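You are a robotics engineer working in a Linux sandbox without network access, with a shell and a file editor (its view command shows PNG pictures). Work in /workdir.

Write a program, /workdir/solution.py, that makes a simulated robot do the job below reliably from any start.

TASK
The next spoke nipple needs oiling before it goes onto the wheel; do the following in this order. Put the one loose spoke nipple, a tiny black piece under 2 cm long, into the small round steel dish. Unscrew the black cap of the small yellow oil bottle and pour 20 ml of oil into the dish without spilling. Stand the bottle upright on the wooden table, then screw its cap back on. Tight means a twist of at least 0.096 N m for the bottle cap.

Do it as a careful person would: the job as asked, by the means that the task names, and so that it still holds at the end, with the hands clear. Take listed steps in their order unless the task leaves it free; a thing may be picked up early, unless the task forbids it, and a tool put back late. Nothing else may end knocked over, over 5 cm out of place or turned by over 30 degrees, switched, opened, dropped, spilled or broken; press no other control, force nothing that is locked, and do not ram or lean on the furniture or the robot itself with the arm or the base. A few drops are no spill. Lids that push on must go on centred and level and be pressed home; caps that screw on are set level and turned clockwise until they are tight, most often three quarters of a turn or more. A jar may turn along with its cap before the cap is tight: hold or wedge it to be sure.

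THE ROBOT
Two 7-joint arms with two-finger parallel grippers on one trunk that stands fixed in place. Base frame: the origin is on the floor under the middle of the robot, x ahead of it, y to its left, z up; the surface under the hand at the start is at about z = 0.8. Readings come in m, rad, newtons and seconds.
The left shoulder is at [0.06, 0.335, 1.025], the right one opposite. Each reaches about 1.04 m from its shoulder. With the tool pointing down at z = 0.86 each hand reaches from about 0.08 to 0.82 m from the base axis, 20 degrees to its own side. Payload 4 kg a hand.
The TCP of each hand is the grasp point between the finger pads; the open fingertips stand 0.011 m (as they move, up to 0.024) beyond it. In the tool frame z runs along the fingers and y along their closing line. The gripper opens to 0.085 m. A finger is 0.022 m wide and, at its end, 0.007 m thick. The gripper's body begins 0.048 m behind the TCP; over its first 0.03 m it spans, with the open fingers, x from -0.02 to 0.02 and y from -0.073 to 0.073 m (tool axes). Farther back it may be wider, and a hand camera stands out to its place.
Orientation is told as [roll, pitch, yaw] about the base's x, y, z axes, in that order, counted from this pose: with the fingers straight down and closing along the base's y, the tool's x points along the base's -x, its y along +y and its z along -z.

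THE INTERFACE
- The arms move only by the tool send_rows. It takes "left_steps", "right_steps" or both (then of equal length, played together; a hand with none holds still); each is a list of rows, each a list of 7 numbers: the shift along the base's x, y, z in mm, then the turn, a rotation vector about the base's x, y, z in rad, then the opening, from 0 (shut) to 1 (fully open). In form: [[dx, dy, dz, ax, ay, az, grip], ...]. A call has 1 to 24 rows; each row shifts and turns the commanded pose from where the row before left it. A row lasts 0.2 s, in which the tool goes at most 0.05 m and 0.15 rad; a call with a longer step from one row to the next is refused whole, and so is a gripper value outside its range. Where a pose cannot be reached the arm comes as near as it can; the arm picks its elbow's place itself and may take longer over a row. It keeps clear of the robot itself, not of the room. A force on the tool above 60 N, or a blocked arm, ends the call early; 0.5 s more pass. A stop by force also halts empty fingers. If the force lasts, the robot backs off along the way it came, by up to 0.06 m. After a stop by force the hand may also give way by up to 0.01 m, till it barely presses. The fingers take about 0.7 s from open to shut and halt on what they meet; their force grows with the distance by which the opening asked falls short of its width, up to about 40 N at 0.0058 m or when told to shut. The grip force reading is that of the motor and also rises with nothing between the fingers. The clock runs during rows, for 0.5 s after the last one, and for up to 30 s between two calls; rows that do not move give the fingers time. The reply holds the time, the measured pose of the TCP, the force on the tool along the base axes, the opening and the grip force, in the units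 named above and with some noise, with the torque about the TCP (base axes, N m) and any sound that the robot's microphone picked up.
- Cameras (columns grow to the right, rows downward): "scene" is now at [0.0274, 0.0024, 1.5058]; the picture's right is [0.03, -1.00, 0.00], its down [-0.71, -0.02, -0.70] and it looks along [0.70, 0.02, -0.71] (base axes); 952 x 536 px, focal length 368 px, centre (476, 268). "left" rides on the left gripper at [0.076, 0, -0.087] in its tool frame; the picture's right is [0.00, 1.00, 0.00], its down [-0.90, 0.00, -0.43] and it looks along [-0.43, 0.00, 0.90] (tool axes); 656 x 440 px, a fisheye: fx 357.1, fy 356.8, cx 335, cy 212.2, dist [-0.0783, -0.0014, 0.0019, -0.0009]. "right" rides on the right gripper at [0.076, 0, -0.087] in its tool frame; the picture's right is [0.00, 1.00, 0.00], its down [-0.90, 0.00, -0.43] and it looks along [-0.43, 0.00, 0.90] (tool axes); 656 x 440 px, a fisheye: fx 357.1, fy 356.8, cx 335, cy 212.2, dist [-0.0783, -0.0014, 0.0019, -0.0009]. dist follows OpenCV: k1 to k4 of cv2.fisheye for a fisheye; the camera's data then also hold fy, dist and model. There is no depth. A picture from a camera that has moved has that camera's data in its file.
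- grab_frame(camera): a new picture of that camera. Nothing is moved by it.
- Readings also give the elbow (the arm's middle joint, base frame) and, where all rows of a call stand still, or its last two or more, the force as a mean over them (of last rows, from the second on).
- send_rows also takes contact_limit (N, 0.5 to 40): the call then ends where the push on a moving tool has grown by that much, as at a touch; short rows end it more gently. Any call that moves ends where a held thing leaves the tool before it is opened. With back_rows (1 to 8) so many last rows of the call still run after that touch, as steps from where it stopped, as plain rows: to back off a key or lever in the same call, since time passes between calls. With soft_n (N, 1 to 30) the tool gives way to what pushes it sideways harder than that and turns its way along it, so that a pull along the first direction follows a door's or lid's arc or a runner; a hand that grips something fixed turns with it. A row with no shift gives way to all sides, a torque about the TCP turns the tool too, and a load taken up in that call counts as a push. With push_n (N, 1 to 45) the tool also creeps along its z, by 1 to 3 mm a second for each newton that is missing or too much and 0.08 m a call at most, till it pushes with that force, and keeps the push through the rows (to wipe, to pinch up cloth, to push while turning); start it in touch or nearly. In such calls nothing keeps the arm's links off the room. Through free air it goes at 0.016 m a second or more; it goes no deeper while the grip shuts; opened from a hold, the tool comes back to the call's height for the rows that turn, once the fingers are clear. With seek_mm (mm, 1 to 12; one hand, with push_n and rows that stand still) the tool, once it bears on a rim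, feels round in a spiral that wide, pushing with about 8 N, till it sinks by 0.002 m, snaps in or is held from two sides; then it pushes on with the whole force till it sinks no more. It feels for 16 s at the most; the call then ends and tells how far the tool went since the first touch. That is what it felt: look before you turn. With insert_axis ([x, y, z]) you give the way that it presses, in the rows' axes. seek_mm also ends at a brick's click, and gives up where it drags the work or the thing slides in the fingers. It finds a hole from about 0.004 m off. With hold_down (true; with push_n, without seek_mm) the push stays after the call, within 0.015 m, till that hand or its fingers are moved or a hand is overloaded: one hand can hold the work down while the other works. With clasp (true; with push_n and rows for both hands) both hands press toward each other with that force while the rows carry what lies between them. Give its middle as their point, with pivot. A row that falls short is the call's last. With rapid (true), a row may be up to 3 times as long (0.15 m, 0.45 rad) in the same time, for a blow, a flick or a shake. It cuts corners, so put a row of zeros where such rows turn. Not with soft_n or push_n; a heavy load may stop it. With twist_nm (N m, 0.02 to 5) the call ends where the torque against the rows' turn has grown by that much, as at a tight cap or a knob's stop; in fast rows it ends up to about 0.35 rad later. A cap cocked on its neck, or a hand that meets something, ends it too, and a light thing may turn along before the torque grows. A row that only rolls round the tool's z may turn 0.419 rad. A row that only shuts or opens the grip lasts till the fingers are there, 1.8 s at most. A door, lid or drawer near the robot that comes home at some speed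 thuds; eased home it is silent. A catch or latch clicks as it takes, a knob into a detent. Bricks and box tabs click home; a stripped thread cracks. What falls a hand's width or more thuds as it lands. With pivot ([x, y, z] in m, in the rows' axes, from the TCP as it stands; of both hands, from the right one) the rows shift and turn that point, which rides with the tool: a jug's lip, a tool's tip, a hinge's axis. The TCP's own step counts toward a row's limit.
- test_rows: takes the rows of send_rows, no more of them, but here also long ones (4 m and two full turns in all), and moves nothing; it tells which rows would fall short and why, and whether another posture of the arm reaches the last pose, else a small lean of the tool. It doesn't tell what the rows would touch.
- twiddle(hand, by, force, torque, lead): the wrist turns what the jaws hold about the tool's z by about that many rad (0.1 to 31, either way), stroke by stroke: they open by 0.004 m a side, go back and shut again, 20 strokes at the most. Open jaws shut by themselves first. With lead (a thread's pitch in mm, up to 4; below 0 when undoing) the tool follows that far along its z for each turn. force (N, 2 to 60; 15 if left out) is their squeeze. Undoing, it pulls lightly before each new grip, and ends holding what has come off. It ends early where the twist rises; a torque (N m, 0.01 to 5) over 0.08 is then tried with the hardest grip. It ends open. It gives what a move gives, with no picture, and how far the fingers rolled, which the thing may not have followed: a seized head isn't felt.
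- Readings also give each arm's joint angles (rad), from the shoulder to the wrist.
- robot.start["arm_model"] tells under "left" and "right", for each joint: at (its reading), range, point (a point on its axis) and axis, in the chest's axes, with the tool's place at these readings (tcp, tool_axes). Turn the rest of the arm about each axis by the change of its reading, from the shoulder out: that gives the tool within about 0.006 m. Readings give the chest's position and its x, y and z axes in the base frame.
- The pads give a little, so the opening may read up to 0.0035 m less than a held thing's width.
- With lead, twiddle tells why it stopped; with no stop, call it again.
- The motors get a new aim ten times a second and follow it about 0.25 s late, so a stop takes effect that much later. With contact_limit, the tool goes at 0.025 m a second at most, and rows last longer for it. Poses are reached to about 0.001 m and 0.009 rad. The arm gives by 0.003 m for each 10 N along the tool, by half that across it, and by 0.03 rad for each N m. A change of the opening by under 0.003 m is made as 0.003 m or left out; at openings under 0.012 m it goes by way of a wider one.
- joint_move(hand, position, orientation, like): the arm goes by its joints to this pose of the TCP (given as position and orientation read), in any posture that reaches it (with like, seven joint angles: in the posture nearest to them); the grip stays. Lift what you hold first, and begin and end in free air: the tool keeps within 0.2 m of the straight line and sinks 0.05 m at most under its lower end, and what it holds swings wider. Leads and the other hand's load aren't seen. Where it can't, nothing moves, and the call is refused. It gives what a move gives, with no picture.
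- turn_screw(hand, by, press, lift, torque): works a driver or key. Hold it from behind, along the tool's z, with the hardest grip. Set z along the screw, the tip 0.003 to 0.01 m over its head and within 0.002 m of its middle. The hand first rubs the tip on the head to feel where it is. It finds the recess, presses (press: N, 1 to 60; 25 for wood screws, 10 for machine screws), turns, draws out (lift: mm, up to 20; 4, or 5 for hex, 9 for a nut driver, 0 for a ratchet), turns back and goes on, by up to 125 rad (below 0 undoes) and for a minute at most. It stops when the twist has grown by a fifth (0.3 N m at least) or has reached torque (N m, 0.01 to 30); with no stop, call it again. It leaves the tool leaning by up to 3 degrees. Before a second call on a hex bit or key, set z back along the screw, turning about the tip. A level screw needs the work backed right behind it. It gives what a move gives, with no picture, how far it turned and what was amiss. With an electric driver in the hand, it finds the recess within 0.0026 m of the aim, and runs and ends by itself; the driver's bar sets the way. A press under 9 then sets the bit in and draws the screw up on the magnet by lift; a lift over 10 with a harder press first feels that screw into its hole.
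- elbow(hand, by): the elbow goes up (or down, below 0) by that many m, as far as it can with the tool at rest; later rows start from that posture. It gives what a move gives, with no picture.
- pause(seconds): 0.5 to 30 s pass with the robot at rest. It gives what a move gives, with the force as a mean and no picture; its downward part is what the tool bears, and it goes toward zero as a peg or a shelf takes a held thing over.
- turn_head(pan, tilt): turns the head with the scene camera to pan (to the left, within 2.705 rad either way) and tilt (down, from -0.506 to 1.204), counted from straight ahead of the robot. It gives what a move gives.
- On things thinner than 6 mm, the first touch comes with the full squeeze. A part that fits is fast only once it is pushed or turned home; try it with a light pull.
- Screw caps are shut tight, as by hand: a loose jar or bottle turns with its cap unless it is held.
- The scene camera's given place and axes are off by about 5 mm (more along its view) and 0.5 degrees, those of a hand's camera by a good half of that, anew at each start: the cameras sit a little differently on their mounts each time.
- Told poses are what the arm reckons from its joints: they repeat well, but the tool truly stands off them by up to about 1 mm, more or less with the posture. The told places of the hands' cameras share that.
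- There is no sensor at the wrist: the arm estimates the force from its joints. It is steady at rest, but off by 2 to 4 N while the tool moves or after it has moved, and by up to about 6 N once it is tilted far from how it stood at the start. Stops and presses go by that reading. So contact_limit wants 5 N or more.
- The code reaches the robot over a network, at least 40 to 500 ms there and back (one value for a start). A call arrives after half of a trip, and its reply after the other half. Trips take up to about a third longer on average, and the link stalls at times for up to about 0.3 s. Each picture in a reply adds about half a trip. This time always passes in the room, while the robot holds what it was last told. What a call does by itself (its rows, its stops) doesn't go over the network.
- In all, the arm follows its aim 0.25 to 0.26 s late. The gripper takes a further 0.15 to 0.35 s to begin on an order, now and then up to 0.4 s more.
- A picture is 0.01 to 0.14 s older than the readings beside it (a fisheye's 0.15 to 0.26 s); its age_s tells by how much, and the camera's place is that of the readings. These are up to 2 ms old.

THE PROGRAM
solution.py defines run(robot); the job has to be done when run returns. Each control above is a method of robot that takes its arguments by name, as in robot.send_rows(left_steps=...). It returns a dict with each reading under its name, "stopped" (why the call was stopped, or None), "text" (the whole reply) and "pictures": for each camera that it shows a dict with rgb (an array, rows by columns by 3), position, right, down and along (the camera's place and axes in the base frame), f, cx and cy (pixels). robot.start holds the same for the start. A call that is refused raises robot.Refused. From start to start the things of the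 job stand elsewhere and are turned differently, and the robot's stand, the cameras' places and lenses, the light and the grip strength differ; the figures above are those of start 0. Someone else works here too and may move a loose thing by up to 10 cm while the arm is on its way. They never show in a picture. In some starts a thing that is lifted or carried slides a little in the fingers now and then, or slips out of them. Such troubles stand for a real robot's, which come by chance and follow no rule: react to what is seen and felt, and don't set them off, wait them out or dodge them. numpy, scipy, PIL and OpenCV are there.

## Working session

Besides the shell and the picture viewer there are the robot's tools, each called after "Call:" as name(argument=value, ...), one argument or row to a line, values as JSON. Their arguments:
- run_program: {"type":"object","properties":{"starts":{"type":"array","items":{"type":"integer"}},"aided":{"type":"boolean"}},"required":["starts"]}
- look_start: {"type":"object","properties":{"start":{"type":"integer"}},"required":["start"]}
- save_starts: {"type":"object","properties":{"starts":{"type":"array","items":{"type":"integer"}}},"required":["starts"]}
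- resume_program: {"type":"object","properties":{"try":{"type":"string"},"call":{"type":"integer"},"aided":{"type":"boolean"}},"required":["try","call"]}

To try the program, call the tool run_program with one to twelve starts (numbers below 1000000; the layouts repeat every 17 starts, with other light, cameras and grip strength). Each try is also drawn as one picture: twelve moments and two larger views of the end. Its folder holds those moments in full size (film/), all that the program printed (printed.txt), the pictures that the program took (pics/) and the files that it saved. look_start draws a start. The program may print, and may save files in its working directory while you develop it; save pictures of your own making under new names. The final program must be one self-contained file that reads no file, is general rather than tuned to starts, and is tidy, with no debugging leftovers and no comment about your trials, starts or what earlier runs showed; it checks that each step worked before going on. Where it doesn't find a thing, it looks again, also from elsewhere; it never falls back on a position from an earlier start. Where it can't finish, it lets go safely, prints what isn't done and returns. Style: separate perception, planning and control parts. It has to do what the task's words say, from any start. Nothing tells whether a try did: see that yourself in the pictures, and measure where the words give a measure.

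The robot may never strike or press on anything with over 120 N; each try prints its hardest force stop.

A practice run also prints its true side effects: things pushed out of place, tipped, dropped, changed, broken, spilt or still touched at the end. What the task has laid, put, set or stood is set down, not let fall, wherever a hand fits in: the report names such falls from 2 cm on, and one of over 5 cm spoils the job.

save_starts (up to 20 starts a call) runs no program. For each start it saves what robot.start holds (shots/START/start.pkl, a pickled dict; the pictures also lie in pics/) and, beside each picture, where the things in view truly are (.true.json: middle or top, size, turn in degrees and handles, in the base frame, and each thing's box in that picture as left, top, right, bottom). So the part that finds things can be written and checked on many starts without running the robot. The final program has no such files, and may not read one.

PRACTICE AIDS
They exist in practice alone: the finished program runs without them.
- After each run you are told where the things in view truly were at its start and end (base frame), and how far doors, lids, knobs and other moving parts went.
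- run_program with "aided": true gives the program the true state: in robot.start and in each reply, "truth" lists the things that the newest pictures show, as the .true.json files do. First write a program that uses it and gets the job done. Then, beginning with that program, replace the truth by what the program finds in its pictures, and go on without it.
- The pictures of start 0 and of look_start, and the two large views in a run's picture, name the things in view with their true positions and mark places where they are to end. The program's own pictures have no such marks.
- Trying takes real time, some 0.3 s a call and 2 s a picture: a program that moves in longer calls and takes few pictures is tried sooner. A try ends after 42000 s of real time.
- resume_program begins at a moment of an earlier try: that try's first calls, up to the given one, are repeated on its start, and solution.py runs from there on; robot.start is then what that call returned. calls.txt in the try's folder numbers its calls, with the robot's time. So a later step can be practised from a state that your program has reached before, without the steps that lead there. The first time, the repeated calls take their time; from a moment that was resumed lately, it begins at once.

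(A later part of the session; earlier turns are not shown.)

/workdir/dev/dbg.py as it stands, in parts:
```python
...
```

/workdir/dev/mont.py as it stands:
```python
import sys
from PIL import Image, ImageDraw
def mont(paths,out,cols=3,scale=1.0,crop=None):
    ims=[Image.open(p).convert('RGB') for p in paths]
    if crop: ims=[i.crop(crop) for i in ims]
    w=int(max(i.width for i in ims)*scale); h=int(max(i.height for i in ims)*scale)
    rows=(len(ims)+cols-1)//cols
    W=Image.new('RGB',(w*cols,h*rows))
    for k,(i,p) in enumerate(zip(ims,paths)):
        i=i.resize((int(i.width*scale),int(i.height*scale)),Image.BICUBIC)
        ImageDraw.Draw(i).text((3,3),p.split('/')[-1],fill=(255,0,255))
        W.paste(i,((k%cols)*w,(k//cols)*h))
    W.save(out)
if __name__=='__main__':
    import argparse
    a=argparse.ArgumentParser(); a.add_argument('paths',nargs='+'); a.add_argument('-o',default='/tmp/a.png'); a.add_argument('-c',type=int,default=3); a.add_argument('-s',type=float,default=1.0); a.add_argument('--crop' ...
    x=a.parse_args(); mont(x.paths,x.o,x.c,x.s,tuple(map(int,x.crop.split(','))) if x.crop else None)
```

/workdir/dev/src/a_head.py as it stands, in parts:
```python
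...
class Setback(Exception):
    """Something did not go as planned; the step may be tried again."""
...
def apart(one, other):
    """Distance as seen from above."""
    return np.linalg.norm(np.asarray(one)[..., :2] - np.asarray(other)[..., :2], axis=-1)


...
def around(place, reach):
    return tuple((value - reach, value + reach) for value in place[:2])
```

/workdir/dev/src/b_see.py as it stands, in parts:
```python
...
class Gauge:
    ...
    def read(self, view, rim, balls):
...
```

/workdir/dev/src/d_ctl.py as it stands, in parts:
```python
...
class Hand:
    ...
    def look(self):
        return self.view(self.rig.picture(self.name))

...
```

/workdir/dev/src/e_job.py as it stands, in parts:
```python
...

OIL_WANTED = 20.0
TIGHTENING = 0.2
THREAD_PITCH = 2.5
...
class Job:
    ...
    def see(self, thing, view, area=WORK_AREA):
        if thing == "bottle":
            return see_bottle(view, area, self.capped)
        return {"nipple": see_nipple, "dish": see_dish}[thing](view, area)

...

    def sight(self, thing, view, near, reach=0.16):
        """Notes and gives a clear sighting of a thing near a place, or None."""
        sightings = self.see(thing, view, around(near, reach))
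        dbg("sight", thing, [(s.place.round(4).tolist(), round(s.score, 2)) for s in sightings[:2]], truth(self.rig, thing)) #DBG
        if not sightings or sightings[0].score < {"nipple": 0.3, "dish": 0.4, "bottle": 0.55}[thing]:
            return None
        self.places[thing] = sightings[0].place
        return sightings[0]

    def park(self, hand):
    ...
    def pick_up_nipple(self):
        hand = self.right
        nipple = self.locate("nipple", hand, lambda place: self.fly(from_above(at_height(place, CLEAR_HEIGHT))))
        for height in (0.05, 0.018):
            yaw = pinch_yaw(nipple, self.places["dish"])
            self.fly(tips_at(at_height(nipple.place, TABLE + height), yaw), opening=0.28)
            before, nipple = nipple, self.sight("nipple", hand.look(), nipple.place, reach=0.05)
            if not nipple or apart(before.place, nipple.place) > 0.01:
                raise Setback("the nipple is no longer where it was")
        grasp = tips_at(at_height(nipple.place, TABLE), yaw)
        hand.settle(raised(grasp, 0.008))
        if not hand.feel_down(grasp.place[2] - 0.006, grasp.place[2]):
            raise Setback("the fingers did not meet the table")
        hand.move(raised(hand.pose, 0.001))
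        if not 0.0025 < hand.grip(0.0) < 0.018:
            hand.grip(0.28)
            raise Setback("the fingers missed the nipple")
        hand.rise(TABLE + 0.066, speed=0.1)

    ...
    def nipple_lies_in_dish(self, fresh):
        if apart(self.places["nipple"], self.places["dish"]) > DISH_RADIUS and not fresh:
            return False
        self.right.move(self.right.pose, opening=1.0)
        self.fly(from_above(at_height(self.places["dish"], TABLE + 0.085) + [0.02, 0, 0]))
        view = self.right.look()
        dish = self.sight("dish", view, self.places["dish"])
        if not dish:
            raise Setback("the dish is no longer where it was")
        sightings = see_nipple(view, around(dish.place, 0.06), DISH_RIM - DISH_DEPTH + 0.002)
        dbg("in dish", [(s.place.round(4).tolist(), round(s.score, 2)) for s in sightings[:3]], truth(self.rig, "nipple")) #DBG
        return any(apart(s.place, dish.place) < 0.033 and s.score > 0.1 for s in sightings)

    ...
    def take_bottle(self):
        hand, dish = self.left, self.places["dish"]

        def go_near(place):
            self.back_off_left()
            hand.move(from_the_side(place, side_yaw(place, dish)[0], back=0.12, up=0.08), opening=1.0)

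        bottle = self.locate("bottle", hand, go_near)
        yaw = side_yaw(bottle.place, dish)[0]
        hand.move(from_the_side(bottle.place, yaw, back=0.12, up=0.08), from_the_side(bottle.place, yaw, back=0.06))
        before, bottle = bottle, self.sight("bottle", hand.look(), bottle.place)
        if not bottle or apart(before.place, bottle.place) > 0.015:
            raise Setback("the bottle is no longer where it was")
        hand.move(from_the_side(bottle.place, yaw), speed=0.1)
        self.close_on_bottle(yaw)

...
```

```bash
        self.left.follow([plan.pose(self.bottle, angle) for angle in np.linspace(now, roll, count + 1)[1:]])

    def read_oil(self, plan):
        view = self.right.look()
        plan.dish = self.watch_dish(view)
        self.oil = self.gauge.read(view, plan.dish, bottle_and_fingers(self.left.pose, self.bottle))
        return self.oil

    def meter_oil(self, plan):
        if dbg_dry(self, plan): return #DBG
        roll, history = DRY_ROLL, []
        while roll < GREATEST_ROLL:
            self.tip(plan, roll, rate=0.4)
            history.append((self.rig.readings["t"], self.read_oil(plan)))
            (then, before), (now, oil) = history[max(len(history) - 3, 0)], history[-1]
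            flow = (oil - before) / max(now - then, 0.5)
            dbg("pour %.1f" % np.degrees(roll), "t", now, "oil %.1f flow %.2f" % (oil, flow), np.round(self.gauge.info, 2)) #DBG
            if oil + 1.2 * flow >= OIL_WANTED:
                self.tip(plan, roll - np.radians(25), rate=0.7)
                self.rig.call("pause", seconds=1.5)
                oil = self.read_oil(plan)
                dbg("rest", "oil %.1f" % oil, np.round(self.gauge.info, 2)) #DBG
                if oil > OIL_WANTED - 1.2:
                    return
                history = []
            elif oil < 0.3:
                roll += np.radians(3)
            else:
                wanted = np.clip((OIL_WANTED - oil) / 5, 0.5, 1.8)
                roll += np.radians(np.clip(2.0 * (wanted - flow) + 0.4 * wanted, -1.5, 2.0))
        raise Setback("the bottle gives no more oil")

    # ---------------------------------------------------------------- the whole

    def clear_hands(self):
        """Lets go of all that is held, on the table, and takes both hands away."""
        if self.left.holding:
            self.stand_bottle()
        self.right.rise()
        self.let_go_of_bottle()
        self.park(self.right)
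        dbg_hook(self, "after") #DBG


def tried(step, attempts=5):
    """Does a step, again after each setback; tells whether it worked in the end."""
    for _ in range(attempts):
        try:
            dbg("STEP", step.__name__) #DBG
            step()
            return True
        except Setback as setback:
            print(f"Setback: {setback}.")
    return False


def run(robot):
    job = Job(robot)
    dbg_resume(job) #DBG
    steps = [("put the nipple into the dish", job.put_nipple_in_dish),
             ("unscrew the cap", job.unscrew_cap),
             ("pour the oil", job.pour_oil),
             ("stand the bottle on the table", job.stand_bottle),
             ("screw the cap back on", job.screw_cap_on)]
    while steps and tried(steps[0][1]):
        steps.pop(0)
    tried(job.clear_hands)
    print("Not done: " + "; ".join(name for name, _ in steps) + "." if steps
          else f"Done, with about {job.oil:.0f} ml of oil in the dish.")
E
python3 - <<'E'
s=open('d_ctl.py').read()
old=s[s.index("    def move(self, *poses"):s.index("    def settle(")]
new='''    def play(self, steps, goal):
        for first in range(0, len(steps), ROWS_A_CALL):
            stopped = self.send(steps[first:first + ROWS_A_CALL])["stopped"]
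            if stopped:
                raise Setback(f"the {self.name} hand was {stopped}")
        if np.linalg.norm(self.pose.place - goal.place) > 0.012:
            raise Setback(f"the {self.name} hand fell short of its place")

    def move(self, *poses, speed=0.2, rate=0.7, opening=None):
        """Goes through the poses in straight lines."""
        self.opening = self.opening if opening is None else opening
        steps = [eased_rows(after.place - before.place, self.twist_to(before.axes, after.axes), speed, rate)
                 for before, after in zip((self.pose, *poses), poses)]
        self.play(np.concatenate(steps), poses[-1])

    def follow(self, poses):
        """Goes through poses that lie close together, one in each row."""
        self.play([[*(1000 * (after.place - before.place)), *turn_between(before.axes, after.axes)]
                   for before, after in zip((self.pose, *poses), poses)], poses[-1])

'''
open('d_ctl.py','w').write(s.replace(old,new))
E
cat > ../dbg.py <<'E'

# ---- development only
np.set_printoptions(precision=4, suppress=True, linewidth=220)
_T = {}
_N = {"nipple": "spoke nipple", "dish": "nipple dish", "bottle": "oil bottle", "cap": "bottle cap"}
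_S = {"t": 0, "n": 0}
def dbg(*a):
    print("[%3d %6.1f]" % (_S["n"], _S["t"]), *a)
def dbg_call(rig, control, arguments, reply):
    _S["n"] += 1
    _S["t"] = reply.get("t", _S["t"])
    for t in reply.get("truth") or []:
        _T[t["name"]] = t
    extra = [l for l in reply["text"].split("\n") if not l.startswith(("left_", "right_", "chest", "head", "t:", "right joints", "left joints")) and l.strip()]
    if control != "grab_frame" and (extra or reply.get("stopped")):
        h = "left" if "left_steps" in arguments or arguments.get("hand") == "left" else "right"
        dbg(control, h, np.array(reply[h + "_position"]), "w", reply[h + "_grip_width"], "q7", reply[h + "_joint angles"][6], " | ".join(extra)[:330].replace("the force on the tool changed by as much as was asked; the commanded pose now lies on the row's line, as far along as the tool got", "TOUCH"))
def truth(rig, thing, full=False):
    t = _T.get(_N[thing])
    return "" if not t else "T %s tilt %s z %s" % (t["centre"], t["tilt"], t["foot_top_z"])
def truth_held(rig, tool, thing):
    t = _T.get(_N[thing])
    return "" if not t else "T centre %s tilt %s" % (((np.array(t["centre"]) - tool.place) @ tool.axes * 1000).round(1), t["tilt"])
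def dbg_resume(job):
    pass
def dbg_dry(job, plan):
    if not DRY:
        return False
    job.tip(plan, DRY_ROLL, rate=0.4)
    job.read_oil(plan)
    job.check_bottle()
    if DRY == 2:
        job.tip(plan, np.radians(20), rate=0.7)
    return True
def dbg_hook(job, when):
    if WEIGH:
        weigh(job, when)
E
cat > ../build.py <<'E'
import sys,glob
src=''.join(open(f).read() for f in sorted(glob.glob('/workdir/dev/src/*.py')))
if sys.argv[1]=='final':
    src=''.join(l for l in src.splitlines(True) if '#DBG' not in l)
else:
    src+=open('/workdir/dev/dbg.py').read()+'\nDRY=0\nWEIGH=0\n'+''.join((open(a).read() if a.endswith('.py') else a)+'\n' for a in sys.argv[2:])
compile(src,'s','exec')
open('/workdir/solution.py','w').write(src)
print(len(src.splitlines()),'lines')
E
cd .. && python3 build.py dev DRY=1 && cat > t4.py <<'E'
import pickle,json,time
exec(open('/workdir/solution.py').read())
for s in range(17):
    d=pickle.load(open(f'/workdir/shots/{s}/start.pkl','rb'))
    class R: start=d
    import io,contextlib
    with contextlib.redirect_stdout(io.StringIO()): j=Job(R)
    n,di,b=[j.roughly(k,j.right) for k in ('nipple','dish','bottle')]
    t0=time.time(); sp=work_spot(b,di,j.free,(di,)); t1=time.time()-t0
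    P=Pouring(di); h=Held.standing(b,from_the_side(b,1.57))
    print(s,'dish',di[:2].round(2),'bottle',b[:2].round(2),'yaw %.0f %.2f'%(np.degrees(side_yaw(b,di)[0]),side_yaw(b,di)[1]),'spot',sp[:2].round(2),'yaw %.0f %.2f'%(np.degrees(side_yaw(sp,di)[0]),side_yaw(sp,di)[1]),'pour %.0f'%np.degrees(P.yaw),['%.2f'%wrist_reach('left',P.pose(h,np.radians(a))) for a in (20,90)],len(j.free),'%.1f'%t1)
for a in (0,20,50,70,90,110,130,150):
    p=P.pose(h,np.radians(a)); f,ax=h.in_base(p); print(a,p.place-at_height(di,0),'mouth',f+NECK_TOP*ax-at_height(di,0),'tilt %.0f'%np.degrees(np.arccos(ax[2])))
E
python3 t4.py
```

```text
1320 lines
0 dish [ 0.65 -0.17] bottle [0.55 0.35] yaw 90 0.00 spot [0.48 0.11] yaw 90 0.00 pour 90 ['0.60', '0.58'] 4711 0.1
1 dish [ 0.39 -0.06] bottle [0.55 0.28] yaw 90 0.00 spot [0.46 0.13] yaw 90 0.00 pour 80 ['0.37', '0.35'] 4864 0.1
2 dish [ 0.42 -0.03] bottle [0.53 0.21] yaw 90 0.00 spot [0.47 0.12] yaw 90 0.00 pour 85 ['0.38', '0.35'] 4222 0.1
3 dish [ 0.32 -0.04] bottle [0.41 0.35] yaw 90 0.00 spot [0.36 0.2 ] yaw 90 0.00 pour 70 ['0.36', '0.33'] 4934 0.1
4 dish [0.51 0.13] bottle [0.37 0.06] yaw 80 0.03 spot [0.37 0.06] yaw 80 0.03 pour 90 ['0.44', '0.41'] 5145 0.0
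5 dish [ 0.41 -0.07] bottle [0.52 0.26] yaw 90 0.00 spot [0.45 0.14] yaw 90 0.00 pour 85 ['0.37', '0.34'] 4229 0.1
6 dish [0.4  0.08] bottle [0.51 0.16] yaw 90 0.00 spot [0.52 0.03] yaw 90 0.00 pour 80 ['0.38', '0.34'] 5513 0.1
7 dish [ 0.41 -0.12] bottle [0.5  0.18] yaw 90 0.00 spot [0.47 0.12] yaw 90 0.00 pour 90 ['0.37', '0.35'] 4105 0.1
8 dish [ 0.6  -0.09] bottle [0.34 0.12] yaw 80 0.03 spot [0.34 0.12] yaw 80 0.03 pour 90 ['0.54', '0.51'] 5582 0.0
9 dish [0.45 0.06] bottle [0.55 0.11] yaw 90 0.00 spot [ 0.55 -0.03] yaw 90 0.00 pour 90 ['0.37', '0.35'] 4970 0.1
10 dish [ 0.43 -0.15] bottle [0.4  0.12] yaw 90 0.00 spot [0.4  0.12] yaw 90 0.00 pour 90 ['0.40', '0.38'] 4306 0.0
11 dish [ 0.36 -0.24] bottle [0.45 0.23] yaw 90 0.00 spot [0.41 0.17] yaw 90 0.00 pour 90 ['0.39', '0.38'] 4818 0.1
12 dish [ 0.49 -0.14] bottle [0.51 0.28] yaw 90 0.00 spot [0.46 0.13] yaw 90 0.00 pour 90 ['0.44', '0.42'] 5202 0.1
13 dish [0.41 0.1 ] bottle [0.37 0.29] yaw 90 0.00 spot [0.33 0.21] yaw 85 0.01 pour 85 ['0.36', '0.33'] 4982 0.1
14 dish [ 0.37 -0.  ] bottle [0.34 0.25] yaw 90 0.00 spot [0.34 0.21] yaw 85 0.01 pour 75 ['0.38', '0.35'] 5011 0.1
15 dish [ 0.42 -0.24] bottle [0.49 0.03] yaw 90 0.00 spot [0.49 0.03] yaw 90 0.00 pour 90 ['0.44', '0.42'] 3910 0.0
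16 dish [0.38 0.11] bottle [ 0.54 -0.09] yaw 90 0.00 spot [ 0.54 -0.09] yaw 90 0.00 pour 80 ['0.37', '0.34'] 5246 0.0
0 [-0.0052  0.0048  0.8724] mouth [-0.0059  0.001   0.9234] tilt 0
20 [-0.0242  0.0073  0.8763] mouth [-0.0078  0.0013  0.9244] tilt 19
50 [-0.0471  0.0071  0.8725] mouth [-0.009   0.0012  0.9062] tilt 48
70 [-0.0554  0.0046  0.8695] mouth [-0.0081  0.001   0.8886] tilt 67
90 [-0.0574  0.0007  0.8678] mouth [-0.0063  0.001   0.8703] tilt 86
110 [-0.0534 -0.0039  0.8776] mouth [-0.0045  0.0013  0.8635] tilt 105
130 [-0.0446 -0.0087  0.8907] mouth [-0.0036  0.0018  0.8619] tilt 122
150 [-0.0324 -0.0135  0.8996] mouth [-0.0041  0.0023  0.86  ] tilt 138
```

Call:
run_program(
  starts=[0,3],
  aided=true,
)

```text
start 0: the program ran to its end; ended at 51 s after 34 calls; force stops 0; side effects: none; picture: runs/009_start0/film.png
truly, at the start (base frame, m): nipple dish middle [0.655, -0.176, 0.811], turned 51.0 degrees; oil bottle middle [0.553, 0.348, 0.846], turned -78.0 degrees; lacing table top [0.69, 0.02, 0.8], turned -90.0 degrees; bottle cap middle [0.553, 0.348, 0.888], turned -78.0 degrees; spoke middle [0.598, 0.094, 0.802], turned 176.0 degrees; spoke middle [0.612, 0.084, 0.802], turned 4.0 degrees
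truly, at the end (base frame, m): nipple dish middle [0.655, -0.176, 0.811], turned 51.0 degrees; oil bottle middle [0.553, 0.348, 0.846], turned -78.0 degrees; lacing table top [0.69, 0.02, 0.8], turned -90.0 degrees; bottle cap middle [0.553, 0.348, 0.888], turned -78.0 degrees; shop rag middle [0.675, 0.502, 0.801], its own corners [[0.571, 0.544, 0.801], [0.572, 0.544, 0.803], [0.771, 0.553, 0.802], [0.77, 0.555, 0.801]], 52% lying open; kitchen scale tare button middle [0.495, -0.674, 0.879], slid to -0.0 (shut 0.0, open 0.002); spoke key middle [0.683, -0.482, 0.804], turned 30.0 degrees
truly, parts that move: kitchen scale tare button slides from 0 (shut) to 2 (open) mm: -0 at the start, -0 to -0 on the way, -0 at the end
8]
[  7   13.2] sight nipple [([0.5563, -0.1707, 0.803], np.float64(0.18))] T [0.557, -0.171, 0.803] tilt 83 z [0.797, 0.808]
Setback: the nipple is no longer where it was.
[  7   13.2] STEP put_nipple_in_dish
[  9   16.1] sight nipple [([0.5559, -0.1711, 0.803], np.float64(0.79)), ([0.7159, -0.3152, 0.803], np.float64(0.13))] T [0.557, -0.171, 0.803] tilt 83 z [0.797, 0.808]
[ 11   19.0] sight nipple [([0.5565, -0.1704, 0.803], np.float64(0.74)), ([0.598, -0.142, 0.803], np.float64(0.08))] T [0.557, -0.171, 0.803] tilt 83 z [0.797, 0.808]
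[ 13   21.1] sight nipple [([0.5565, -0.1709, 0.803], np.float64(0.2))] T [0.557, -0.171, 0.803] tilt 83 z [0.797, 0.808]
Setback: the nipple is no longer where it was.
[ 13   21.1] STEP put_nipple_in_dish
[ 15   24.0] sight nipple [([0.5557, -0.1714, 0.803], np.float64(0.79)), ([0.7158, -0.3134, 0.803], np.float64(0.07))] T [0.557, -0.171, 0.803] tilt 83 z [0.797, 0.808]
[ 17   27.0] sight nipple [([0.5557, -0.1706, 0.803], np.float64(0.68)), ([0.5971, -0.1425, 0.803], np.float64(0.09))] T [0.557, -0.171, 0.803] tilt 83 z [0.797, 0.808]
[ 19   29.1] sight nipple [([0.5566, -0.1707, 0.803], np.float64(0.2))] T [0.557, -0.171, 0.803] tilt 83 z [0.797, 0.808]
Setback: the nipple is no longer where it was.
[ 19   29.1] STEP put_nipple_in_dish
[ 21   32.0] sight nipple [([0.556, -0.1712, 0.803], np.float64(0.93)), ([0.7147, -0.3151, 0.803], np.float64(0.15))] T [0.557, -0.171, 0.803] tilt 83 z [0.797, 0.808]
[ 23   35.0] sight nipple [([0.5565, -0.171, 0.803], np.float64(0.72)), ([0.5969, -0.1391, 0.803], np.float64(0.05))] T [0.557, -0.171, 0.803] tilt 83 z [0.797, 0.808]
[ 25   37.0] sight nipple [([0.556, -0.1707, 0.803], np.float64(0.17))] T [0.557, -0.171, 0.803] tilt 83 z [0.797, 0.808]
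Setback: the nipple is no longer where it was.
[ 25   37.0] STEP put_nipple_in_dish
[ 27   40.0] sight nipple [([0.5556, -0.1712, 0.803], np.float64(0.91)), ([0.7153, -0.3144, 0.803], np.float64(0.12))] T [0.557, -0.171, 0.803] tilt 83 z [0.797, 0.808]
[ 29   43.0] sight nipple [([0.5563, -0.1704, 0.803], np.float64(0.72)), ([0.5975, -0.143, 0.803], np.float64(0.08))] T [0.557, -0.171, 0.803] tilt 83 z [0.797, 0.808]
[ 31   45.1] sight nipple [([0.5563, -0.1709, 0.803], np.float64(0.16))] T [0.557, -0.171, 0.803] tilt 83 z [0.797, 0.808]
Setback: the nipple is no longer where it was.
[ 31   45.1] STEP clear_hands
Not done: put the nipple into the dish; unscrew the cap; pour the oil; stand the bottle on the table; screw the cap back on.

start 3: the program ran to its end; ended at 40 s after 34 calls; force stops 0; side effects: none; picture: runs/009_start3/film.png
truly, at the start (base frame, m): spoke nipple middle [0.507, -0.171, 0.803], turned -91.0 degrees; nipple dish middle [0.324, -0.045, 0.811], turned 73.0 degrees; oil bottle middle [0.411, 0.347, 0.846], turned -133.0 degrees; lacing table top [0.64, 0.02, 0.8], turned -90.0 degrees; bottle cap middle [0.411, 0.347, 0.888], turned -133.0 degrees; spoke middle [0.548, 0.094, 0.802], turned 176.0 degrees; spoke middle [0.562, 0.084, 0.802], turned 4.0 degrees; spoke middle [0.576, 0.085, 0.802], turned 177.0 degrees; spoke middle [0.604, 0.097, 0.802], turned 5.0 degrees; spoke middle [0.589, 0.068, 0.802], turned 4.0 degrees; shop rag middle [0.625, 0.502, 0.801], its own corners [[0.521, 0.544, 0.801], [0.522, 0.544, 0.803], [0.721, 0.553, 0.802], [0.72, 0.555, 0.801]], 52% lying open; spoke middle [0.617, 0.079, 0.802], turned 4.0 degrees; spoke middle [0.631, 0.086, 0.802], turned 177.0 degrees; spoke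 middle [0.645, 0.078, 0.802], turned 177.0 degrees; spoke middle [0.66, 0.072, 0.802], turned 178.0 degrees; spoke middle [0.674, 0.074, 0.802], turned 178.0 degrees
truly, at the end (base frame, m): spoke nipple middle [0.507, -0.171, 0.803], turned -91.0 degrees; nipple dish middle [0.324, -0.045, 0.811], turned 73.0 degrees; oil bottle middle [0.411, 0.347, 0.846], turned -133.0 degrees; lacing table top [0.64, 0.02, 0.8], turned -90.0 degrees; bottle cap middle [0.411, 0.347, 0.888], turned -133.0 degrees; shop rag middle [0.625, 0.502, 0.801], its own corners [[0.521, 0.544, 0.801], [0.522, 0.544, 0.803], [0.721, 0.553, 0.802], [0.72, 0.555, 0.801]], 52% lying open; spoke key middle [0.633, -0.482, 0.804], turned 30.0 degrees; kitchen scale tare button middle [0.445, -0.674, 0.879], slid to -0.0 (shut 0.0, open 0.002); spoke middle [0.548, 0.094, 0.802], turned 176.0 degrees
truly, parts that move: kitchen scale tare button slides from 0 (shut) to 2 (open) mm: -0 at the start, -0 to -0 on the way, -0 at the end
  7   10.3] sight nipple [([0.5071, -0.1721, 0.803], np.float64(0.19))] T [0.507, -0.171, 0.803] tilt 83 z [0.797, 0.808]
Setback: the nipple is no longer where it was.
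[  7   10.3] STEP put_nipple_in_dish
[  9   12.6] sight nipple [([0.5072, -0.1719, 0.803], np.float64(0.92))] T [0.507, -0.171, 0.803] tilt 83 z [0.797, 0.808]
[ 11   14.9] sight nipple [([0.5057, -0.1717, 0.803], np.float64(0.88)), ([0.5496, -0.1393, 0.803], np.float64(0.09))] T [0.507, -0.171, 0.803] tilt 83 z [0.797, 0.808]
[ 13   16.4] sight nipple [([0.5077, -0.1714, 0.803], np.float64(0.16)), ([0.5513, -0.1541, 0.803], np.float64(0.06))] T [0.507, -0.171, 0.803] tilt 83 z [0.797, 0.808]
Setback: the nipple is no longer where it was.
[ 13   16.4] STEP put_nipple_in_dish
[ 15   18.7] sight nipple [([0.507, -0.1716, 0.803], np.float64(0.91))] T [0.507, -0.171, 0.803] tilt 83 z [0.797, 0.808]
[ 17   21.0] sight nipple [([0.5066, -0.1717, 0.803], np.float64(0.76)), ([0.5491, -0.1378, 0.803], np.float64(0.09))] T [0.507, -0.171, 0.803] tilt 83 z [0.797, 0.808]
[ 19   22.7] sight nipple [([0.507, -0.1717, 0.803], np.float64(0.17))] T [0.507, -0.171, 0.803] tilt 83 z [0.797, 0.808]
Setback: the nipple is no longer where it was.
[ 19   22.7] STEP put_nipple_in_dish
[ 21   25.0] sight nipple [([0.5079, -0.1712, 0.803], np.float64(0.75))] T [0.507, -0.171, 0.803] tilt 83 z [0.797, 0.808]
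[ 23   27.3] sight nipple [([0.5066, -0.1714, 0.803], np.float64(0.81)), ([0.5494, -0.1382, 0.803], np.float64(0.08))] T [0.507, -0.171, 0.803] tilt 83 z [0.797, 0.808]
[ 25   29.0] sight nipple [([0.5065, -0.1715, 0.803], np.float64(0.19)), ([0.5524, -0.1539, 0.803], np.float64(0.06))] T [0.507, -0.171, 0.803] tilt 83 z [0.797, 0.808]
Setback: the nipple is no longer where it was.
[ 25   29.0] STEP put_nipple_in_dish
[ 27   31.3] sight nipple [([0.5079, -0.171, 0.803], np.float64(0.94)), ([0.6176, -0.0524, 0.803], np.float64(0.06))] T [0.507, -0.171, 0.803] tilt 83 z [0.797, 0.808]
[ 29   33.4] sight nipple [([0.5073, -0.172, 0.803], np.float64(0.83)), ([0.5493, -0.1374, 0.803], np.float64(0.07))] T [0.507, -0.171, 0.803] tilt 83 z [0.797, 0.808]
[ 31   35.1] sight nipple [([0.5076, -0.1717, 0.803], np.float64(0.18)), ([0.5529, -0.1536, 0.803], np.float64(0.05))] T [0.507, -0.171, 0.803] tilt 83 z [0.797, 0.808]
Setback: the nipple is no longer where it was.
[ 31   35.1] STEP clear_hands
Not done: put the nipple into the dish; unscrew the cap; pour the oil; stand the bottle on the table; screw the cap back on.
```

```bash
ls /workdir/runs
```

```text
002_start2
003_start2
004_start2
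005_start2
006_start2
007_start2
009_start0
009_start3
```

```bash
cd /workdir/dev && python3 - <<'E'
s=open('src/e_job.py').read()
s=s.replace('''    def sight(self, thing, view, near, reach=0.16):
        """Notes and gives a clear sighting of a thing near a place, or None."""
        sightings = self.see(thing, view, around(near, reach))
        dbg("sight", thing, [(s.place.round(4).tolist(), round(s.score, 2)) for s in sightings[:2]], truth(self.rig, thing)) #DBG
        if not sightings or sightings[0].score < {"nipple": 0.3, "dish": 0.4, "bottle": 0.55}[thing]:
            return None
        self.places[thing] = sightings[0].place
        return sightings[0]
''','''    def sight(self, thing, view, near):
        """Notes and gives a clear sighting of a thing near a place, or None."""
        sightings = self.see(thing, view, around(near, 0.16))
        dbg("sight", thing, sightings[:2], truth(self.rig, thing)) #DBG
        if not sightings or sightings[0].score < CLEAR_SCORE[thing]:
            return None
        self.places[thing] = sightings[0].place
        return sightings[0]

    def confirm(self, thing, view):
        """Sights a thing once more, where it was seen just before."""
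        place = self.places[thing]
        sightings = self.see(thing, view, around(place, 0.07))
        dbg("confirm", thing, sightings[:2], truth(self.rig, thing)) #DBG
        for sighting in sightings:
            if apart(sighting.place, place) < 0.012 and sighting.score > CLEAR_SCORE[thing] - 0.22:
                self.places[thing] = sighting.place
                return sighting
        raise Setback(f"the {thing} is no longer where it was")
''')
s=s.replace('''            before, nipple = nipple, self.sight("nipple", hand.look(), nipple.place, reach=0.05)
            if not nipple or apart(before.place, nipple.place) > 0.01:
                raise Setback("the nipple is no longer where it was")
''','''            nipple = self.confirm("nipple", hand.look())
''')
s=s.replace('''        before, bottle = bottle, self.sight("bottle", hand.look(), bottle.place)
        if not bottle or apart(before.place, bottle.place) > 0.015:
            raise Setback("the bottle is no longer where it was")
''','''        bottle = self.confirm("bottle", hand.look())
''')
s=s.replace('''OIL_WANTED = 20.0
''','''CLEAR_SCORE = {"nipple": 0.3, "dish": 0.45, "bottle": 0.6}
OIL_WANTED = 20.0
''')
s=s.replace('''            print(f"Setback: {setback}.")
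''','''            dbg("SETBACK", setback) #DBG
            print(f"Setback: {setback}.")
''')
open('src/e_job.py','w').write(s)
s=open('dbg.py').read()
s=s.replace('''    print("[%3d %6.1f]" % (_S["n"], _S["t"]), *a)
''','''    def f(x):
        if isinstance(x, Sighting): return "<%.4f %.4f %.4f s%.2f>" % (*x.place, x.score)
        if isinstance(x, list): return " ".join(f(q) for q in x)
        if isinstance(x, float): return "%.4f" % x
        return str(x)
    with open("log.txt", "a") as out:
        print("[%3d %5.1f]" % (_S["n"], _S["t"]), *map(f, a), file=out)
''')
open('dbg.py','w').write(s)
s=open('src/e_job.py').read()
s=s.replace('[(s.place.round(4).tolist(), round(s.score, 2)) for s in sightings[:3]]','sightings[:3]')
open('src/e_job.py','w').write(s)
E
python3 build.py dev DRY=1
```

```text
1335 lines
```

Call:
run_program(
  starts=[0,3],
  aided=true,
)

```text
start 0: the program ran to its end; ended at 71 s after 50 calls; force stops 0; side effects: none; picture: runs/010_start0/film.png
truly, at the start (base frame, m): nipple dish middle [0.655, -0.176, 0.811], turned 51.0 degrees; oil bottle middle [0.553, 0.348, 0.846], turned -78.0 degrees; lacing table top [0.69, 0.02, 0.8], turned -90.0 degrees; bottle cap middle [0.553, 0.348, 0.888], turned -78.0 degrees; spoke middle [0.598, 0.094, 0.802], turned 176.0 degrees; spoke middle [0.612, 0.084, 0.802], turned 4.0 degrees
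truly, at the end (base frame, m): spoke nipple middle [0.654, -0.176, 0.81], turned -83.0 degrees; nipple dish middle [0.655, -0.176, 0.811], turned 51.0 degrees; oil bottle middle [0.553, 0.348, 0.846], turned -78.0 degrees; lacing table top [0.69, 0.02, 0.8], turned -90.0 degrees; bottle cap middle [0.553, 0.348, 0.888], turned -78.0 degrees; shop rag middle [0.675, 0.502, 0.801], its own corners [[0.571, 0.544, 0.801], [0.572, 0.544, 0.803], [0.771, 0.553, 0.802], [0.77, 0.555, 0.801]], 52% lying open; kitchen scale tare button middle [0.495, -0.674, 0.879], slid to -0.0 (shut 0.0, open 0.002); spoke key middle [0.683, -0.482, 0.804], turned 30.0 degrees
truly, parts that move: kitchen scale tare button slides from 0 (shut) to 2 (open) mm: -0 at the start, -0 to -0 on the way, -0 at the end
Setback: the nipple is not in the dish.
Setback: the nipple is nowhere to be seen.
Setback: the right hand fell short of its place.
Setback: the right hand fell short of its place.
Setback: the right hand fell short of its place.
Not done: put the nipple into the dish; unscrew the cap; pour the oil; stand the bottle on the table; screw the cap back on.

start 3: the program ran to its end; ended at 233 s after 92 calls; force stops 0; side effects: none; picture: runs/010_start3/film.png
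truly, at the start (base frame, m): spoke nipple middle [0.507, -0.171, 0.803], turned -91.0 degrees; nipple dish middle [0.324, -0.045, 0.811], turned 73.0 degrees; oil bottle middle [0.411, 0.347, 0.846], turned -133.0 degrees; lacing table top [0.64, 0.02, 0.8], turned -90.0 degrees; bottle cap middle [0.411, 0.347, 0.888], turned -133.0 degrees; spoke middle [0.548, 0.094, 0.802], turned 176.0 degrees; spoke middle [0.562, 0.084, 0.802], turned 4.0 degrees; spoke middle [0.576, 0.085, 0.802], turned 177.0 degrees; spoke middle [0.604, 0.097, 0.802], turned 5.0 degrees; spoke middle [0.589, 0.068, 0.802], turned 4.0 degrees; shop rag middle [0.625, 0.502, 0.801], its own corners [[0.521, 0.544, 0.801], [0.522, 0.544, 0.803], [0.721, 0.553, 0.802], [0.72, 0.555, 0.801]], 52% lying open; spoke middle [0.617, 0.079, 0.802], turned 4.0 degrees; spoke middle [0.631, 0.086, 0.802], turned 177.0 degrees; spoke middle [0.645, 0.078, 0.802], turned 177.0 degrees; spoke middle [0.66, 0.072, 0.802], turned 178.0 degrees; spoke middle [0.674, 0.074, 0.802], turned 178.0 degrees
truly, at the end (base frame, m): spoke nipple middle [0.323, -0.045, 0.81], turned -84.0 degrees; nipple dish middle [0.324, -0.045, 0.811], turned 73.0 degrees; oil bottle middle [0.361, 0.198, 0.846], turned -134.0 degrees; lacing table top [0.64, 0.02, 0.8], turned -90.0 degrees; bottle cap middle [0.361, 0.198, 0.888], turned 24.0 degrees; spoke middle [0.548, 0.094, 0.802], turned 176.0 degrees; spoke middle [0.562, 0.084, 0.802], turned 4.0 degrees; spoke middle [0.576, 0.085, 0.802], turned 177.0 degrees; spoke middle [0.604, 0.097, 0.802], turned 5.0 degrees; spoke middle [0.589, 0.068, 0.802], turned 4.0 degrees; spoke middle [0.617, 0.079, 0.802], turned 4.0 degrees; spoke middle [0.631, 0.086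, 0.802], turned 177.0 degrees; spoke middle [0.645, 0.078, 0.802], turned 177.0 degrees; spoke key middle [0.633, -0.482, 0.804], turned 30.0 degrees; shop rag middle [0.625, 0.502, 0.801], its own corners [[0.521, 0.544, 0.801], [0.522, 0.544, 0.803], [0.721, 0.553, 0.802], [0.72, 0.555, 0.801]], 52% lying open; spoke middle [0.66, 0.072, 0.802], turned 178.0 degrees
Done, with about 0 ml of oil in the dish.
```

```bash
cd /workdir/runs; ls $(ls -d * | tail -1); cat $(ls -d *start0 | tail -1)/log.txt
```

```text
calls.txt
film
film.png
log.txt
pics
printed.txt
solution.py
[  0   0.0] mount left [-4.2486 -2.737   0.8665  0.5814 -0.4028  2.2096] 0.8200
[  0   0.0] mount right [ 2.0421 -0.5976 -3.5083  0.3659  1.2116  0.2464] 1.0000
[  0   0.0] STEP put_nipple_in_dish
[  3   8.0] sight nipple <0.5562 -0.1712 0.8030 s0.97> <0.6727 -0.3194 0.8030 s0.06> T [0.557, -0.171, 0.803] tilt 83 z [0.797, 0.808]
[  5  11.0] confirm nipple <0.5564 -0.1707 0.8030 s0.77> T [0.557, -0.171, 0.803] tilt 83 z [0.797, 0.808]
[  7  13.1] confirm nipple <0.5565 -0.1706 0.8030 s0.20> T [0.557, -0.171, 0.803] tilt 83 z [0.797, 0.808]
[  9  17.3] send_rows right [ 0.5564 -0.1708  0.8239] w 0.0245 q7 2.7260 stopped in row 7 (right hand): TOUCH
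[ 14  23.8] sight dish <0.6539 -0.1760 0.8201 s0.65> T [0.655, -0.176, 0.811] tilt 0 z [0.8, 0.821]
[ 16  28.0] send_rows right [ 0.6542 -0.1759  0.8321] w 0.0065 q7 2.9020 stopped in row 6 (right hand): TOUCH
[ 22  35.2] sight dish <0.6538 -0.1757 0.8202 s0.80> T [0.655, -0.176, 0.811] tilt 0 z [0.8, 0.821]
[ 22  35.2] in dish <0.6560 -0.1758 0.8113 s0.09> T [0.654, -0.176, 0.81] tilt 83 z [0.804, 0.815]
[ 22  35.2] SETBACK the nipple is not in the dish
[ 22  35.2] STEP put_nipple_in_dish
[ 25  37.8] sight dish <0.6538 -0.1757 0.8202 s0.78> T [0.655, -0.176, 0.811] tilt 0 z [0.8, 0.821]
[ 25  37.8] in dish <0.6560 -0.1757 0.8113 s0.09> T [0.654, -0.176, 0.81] tilt 83 z [0.804, 0.815]
[ 27  40.4] sight nipple <0.6560 -0.1767 0.8030 s0.17> <0.7730 -0.3301 0.8030 s0.08> T [0.654, -0.176, 0.81] tilt 83 z [0.804, 0.815]
[ 28  40.4] mount left [-4.4317 -2.607   0.8037  0.575  -0.0694  2.1465] 0.9400
[ 42  57.8] SETBACK the nipple is nowhere to be seen
[ 42  57.8] STEP put_nipple_in_dish
[ 44  63.2] send_rows right [ 0.6671 -0.18    1.1   ] w 0.0853 q7 2.8590 right hand out of reach, approached as far as the arm can: row 10 (row 10: joint 6 at its end (1 is at the shoulder); short by 0.009 m and 0.0 rad)
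[ 44  63.2] SETBACK the right hand fell short of its place
[ 44  63.2] STEP put_nipple_in_dish
[ 46  65.2] send_rows right [ 0.6672 -0.1807  1.1007] w 0.0853 q7 2.8660 right hand out of reach, approached as far as the arm can: row 1 (row 1: joint 6 at its end (1 is at the shoulder); short by 0.008 m and 0.0 rad)
[ 46  65.2] SETBACK the right hand fell short of its place
[ 46  65.2] STEP put_nipple_in_dish
[ 48  67.3] send_rows right [ 0.6678 -0.1795  1.1004] w 0.0853 q7 2.8610 right hand out of reach, approached as far as the arm can: row 1 (row 1: joint 6 at its end (1 is at the shoulder); short by 0.008 m and 0.0 rad)
[ 48  67.3] SETBACK the right hand fell short of its place
[ 48  67.3] STEP clear_hands
```

```bash
cd /workdir/runs; cat 010_start3/log.txt | cut -c1-260; ls 010_start3/pics | grep png | tr '\n' ' '
```

```text
[  0   0.0] mount left [-1.9308 -0.5816 -6.8656 -0.3022  0.2026 -0.1582] 0.8400
[  0   0.0] mount right [-2.0068  1.3326  1.4525 -0.2466  0.6197  2.4091] 0.9300
[  0   0.0] STEP put_nipple_in_dish
[  3   6.3] mount right [-2.1606  1.3843  0.9242 -0.272   0.2482  1.376 ] 1.0000
[  3   6.3] sight nipple <0.5072 -0.1713 0.8030 s0.90> <0.6244 -0.0174 0.8030 s0.14> T [0.507, -0.171, 0.803] tilt 83 z [0.797, 0.808]
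[  5   8.7] confirm nipple <0.5063 -0.1714 0.8030 s0.79> T [0.507, -0.171, 0.803] tilt 83 z [0.797, 0.808]
[  7  10.2] confirm nipple <0.5060 -0.1715 0.8030 s0.19> <0.5542 -0.1550 0.8030 s0.05> T [0.507, -0.171, 0.803] tilt 83 z [0.797, 0.808]
[ 10  14.1] send_rows right [ 0.5054 -0.1712  0.8245] w 0.0239 q7 2.6370 stopped in row 6 (right hand): TOUCH
[ 15  20.3] sight dish <0.3300 -0.0432 0.8203 s0.06> T [0.324, -0.045, 0.811] tilt 0 z [0.8, 0.821]
[ 16  20.3] mount left [-1.9389 -0.9025 -6.5697  0.3573  0.2011  0.4994] 0.9900
[ 20  21.9] sight dish <0.3233 -0.0452 0.8202 s0.47> T [0.324, -0.045, 0.811] tilt 0 z [0.8, 0.821]
[ 22  25.0] send_rows right [ 0.3224 -0.0448  0.8324] w 0.0065 q7 2.2620 stopped in row 5 (right hand): TOUCH
[ 28  31.1] sight dish <0.3242 -0.0449 0.8203 s0.73> <0.2428 0.0863 0.8203 s0.04> T [0.324, -0.045, 0.811] tilt 0 z [0.8, 0.821]
[ 28  31.1] in dish <0.3241 -0.0449 0.8113 s0.17> T [0.323, -0.045, 0.81] tilt 83 z [0.804, 0.815]
[ 28  31.1] STEP unscrew_cap
[ 32  39.2] sight bottle <0.4106 0.3477 0.7999 s0.91> T [0.411, 0.347, 0.846] tilt 0 z [0.8, 0.893]
[ 34  41.1] confirm bottle <0.4107 0.3478 0.7993 s0.73> T [0.411, 0.347, 0.846] tilt 0 z [0.8, 0.893]
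[ 36  42.8] close on <0.4102 0.3476 0.7986 s0.98> T [0.411, 0.347, 0.846] tilt 0 z [0.8, 0.893]
[ 38  45.4] seated 0.0972
[ 38  45.4] spot [0.36 0.2  0.8 ]
[ 41  49.3] held bottle [-41.3933   0.4449  16.3931] [ 0.9631  0.0053 -0.269 ] 0.8800 T centre [4.4 0.2 4. ] tilt 0
[ 43  52.8] send_rows left [0.3607 0.2042 0.8429] w 0.0369 q7 2.4470 stopped in row 7 (left hand): TOUCH
[ 45  54.1] close on <0.3604 0.1997 0.7984 s0.99> T [0.361, 0.199, 0.846] tilt 0 z [0.8, 0.893]
[ 49  60.2] neck <0.3612 0.1983 0.8001 s0.93> left says [0.3604 0.1997 0.7985] T [0.361, 0.199, 0.847] tilt 0 z [0.8, 0.893]
[ 53  99.8] twiddle right [0.3605 0.198  0.9152] w 0.0171 q7 2.7720 fingers rolled: -7.33 | strokes: 3 | stopped: it has come off its thread and is still held
[ 55 101.4] STEP pour_oil
[ 57 105.3] sight dish <0.3215 -0.0466 0.8203 s0.67> T [0.324, -0.045, 0.811] tilt 0 z [0.8, 0.821]
[ 61 110.8] held bottle [-40.2266   0.2018  15.5306] [ 0.9611 -0.0001 -0.2763] 0.7000 T centre [4.9 0.4 3.5] tilt 19
[ 63 112.8] held cap [-1.7932 -0.9641 25.9935] [ 0.2012 -0.003  -0.9795] 0.6800 T centre [ 0.3 -0.4 17.4] tilt 0
[ 66 115.0] held bottle [-41.125   -0.1465  16.3041] [ 0.9621  0.0005 -0.2728] 0.8300 T centre [ 5.1 -0.1  4. ] tilt 48
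[ 68 118.5] STEP stand_bottle
[ 70 121.2] held bottle [-43.2258   0.3854  17.2767] [ 0.9656  0.0017 -0.2599] 0.8700 T centre [5.  0.4 4.3] tilt 0
[ 72 124.7] send_rows left [0.3599 0.2052 0.8428] w 0.0365 q7 2.4350 stopped in row 6 (left hand): TOUCH
[ 74 125.9] close on <0.3607 0.2006 0.7988 s0.88> T [0.361, 0.2, 0.846] tilt 0 z [0.8, 0.893]
[ 76 127.9] STEP screw_cap_on
[ 77 127.9] held cap [-1.9182 -0.7518 26.0532] [ 0.2134 -0.003  -0.977 ] 0.6700 T centre [-0.3  0.4 17. ] tilt 0
[ 80 133.1] neck <0.3617 0.2001 0.8000 s0.50> left says [0.3609 0.2008 0.799 ] T [0.361, 0.2, 0.847] tilt 0 z [0.8, 0.893]
[ 81 134.4] above T [0.362, 0.201, 0.905] tilt 12 z [0.895, 0.916] T [0.361, 0.2, 0.847] tilt 0 z [0.8, 0.893]
[ 82 135.9] send_rows right [0.3652 0.2013 0.9196] w 0.0171 q7 1.9440 stopped in row 5 (right hand): TOUCH
[ 82 135.9] sunk 0.0004 T [0.362, 0.201, 0.902] tilt 12 z [0.892, 0.913]
[ 83 148.0] send_rows right [0.3656 0.1993 0.9095] w 0.0171 q7 1.9270 the right tool went since the first touch: [0.0004, -0.0021, -0.0099] | stopped in row 2 (right hand): it sank and bears again, or is held from two sides; the commanded pose is now the measu
[ 83 148.0] sought 0.0105 T [0.363, 0.199, 0.892] tilt 10 z [0.882, 0.902]
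[ 84 209.7] twiddle right [0.3668 0.2022 0.9102] w 0.0274 q7 0.3160 fingers rolled: 8.884 | strokes: 7 | stopped: the twist at the wrist rose to the torque asked for
[ 85 221.0] twiddle right [0.3665 0.202  0.9116] w 0.0281 q7 0.1880 fingers rolled: 0.017 | strokes: 2 | stopped: the twist at the wrist rose to the torque asked for
[ 88 223.5] proud -0.0007 T [0.362, 0.202, 0.889] tilt 3 z [0.88, 0.898]
[ 88 223.5] STEP clear_hands
000_left.png 000_right.png 000_scene.png 004_right.png 006_right.png 008_right.png 018_right.png 019_left.png 020_right.png 021_scene.png 023_right.png 032_right.png 038_left.png 040_left.png 042_left.png 045_left.png 048_left.png 053_left.png 055_left.png 058_right.png 065_left.png 068_right.png 072_left.png 075_right.png 077_right.png 078_left.png 083_left.png 088_left.png 090_left.png 091_right.png 095_right.png 106_left.png 
```

View /workdir/runs/010_start3/film.png

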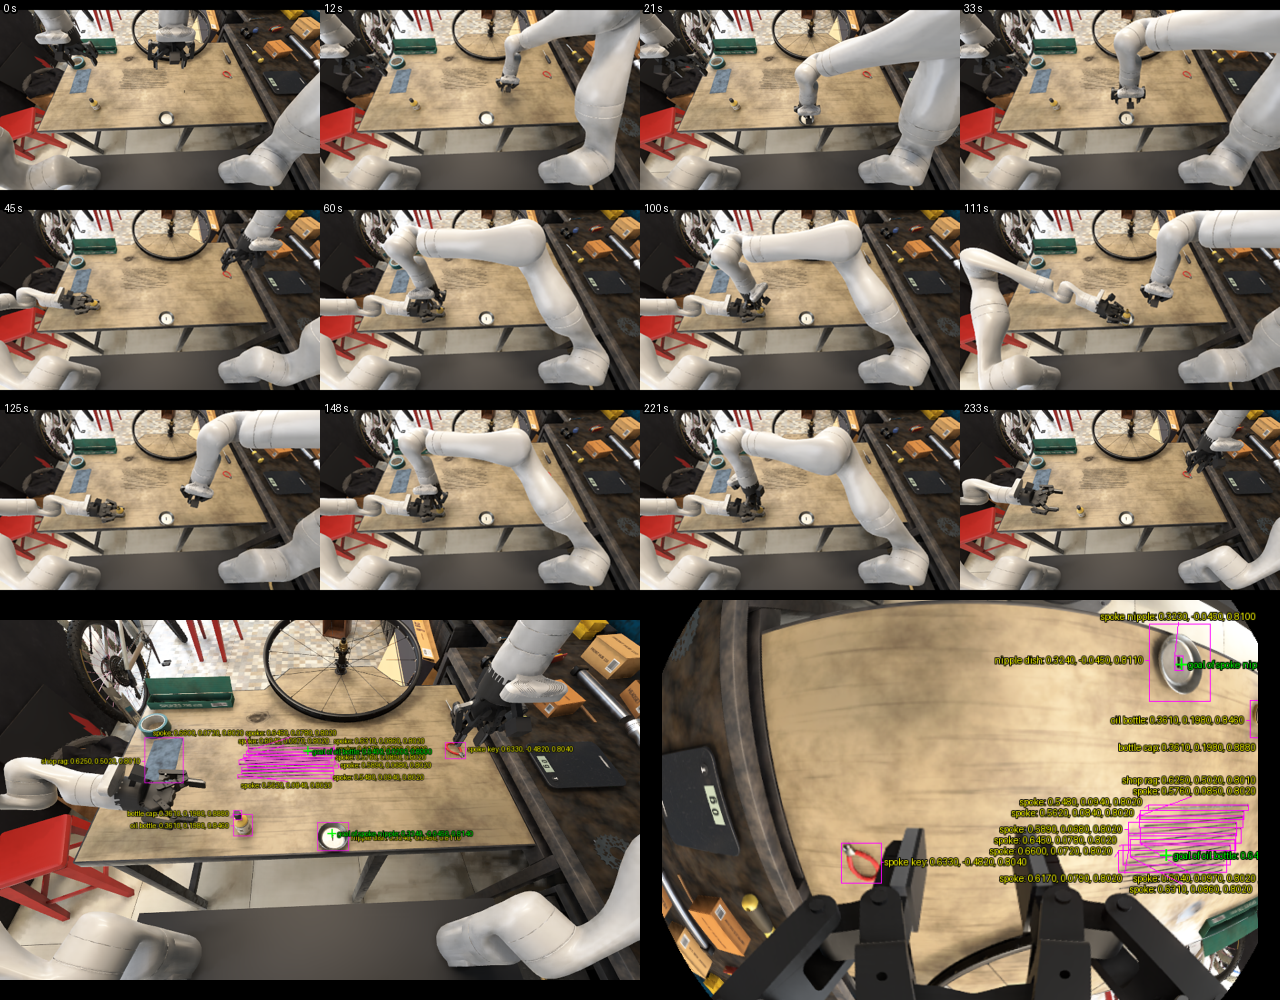

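```bash
cd /workdir; python3 dev/mont.py runs/010_start3/pics/{018,032,075,091,095}_right.png runs/010_start3/pics/072_left.png -s 1 -c 3; sed -n 1,24p runs/010_start3/calls.txt | cut -c1-150
```

```text
1 3.0 s send_rows
2 6.3 s send_rows
3 6.4 s grab_frame
4 8.7 s send_rows
5 8.8 s grab_frame
6 10.2 s send_rows
7 10.3 s grab_frame
8 11.5 s send_rows
9 12.3 s send_rows
10 14.1 s send_rows
11 14.8 s send_rows
12 16.2 s send_rows
13 17.7 s send_rows
14 20.3 s send_rows
15 20.4 s grab_frame
16 20.5 s grab_frame
17 20.7 s grab_frame
18 20.9 s grab_frame
19 21.9 s send_rows
20 22.0 s grab_frame
21 23.4 s send_rows
22 25.0 s send_rows
23 25.8 s send_rows
24 27.0 s send_rows
```

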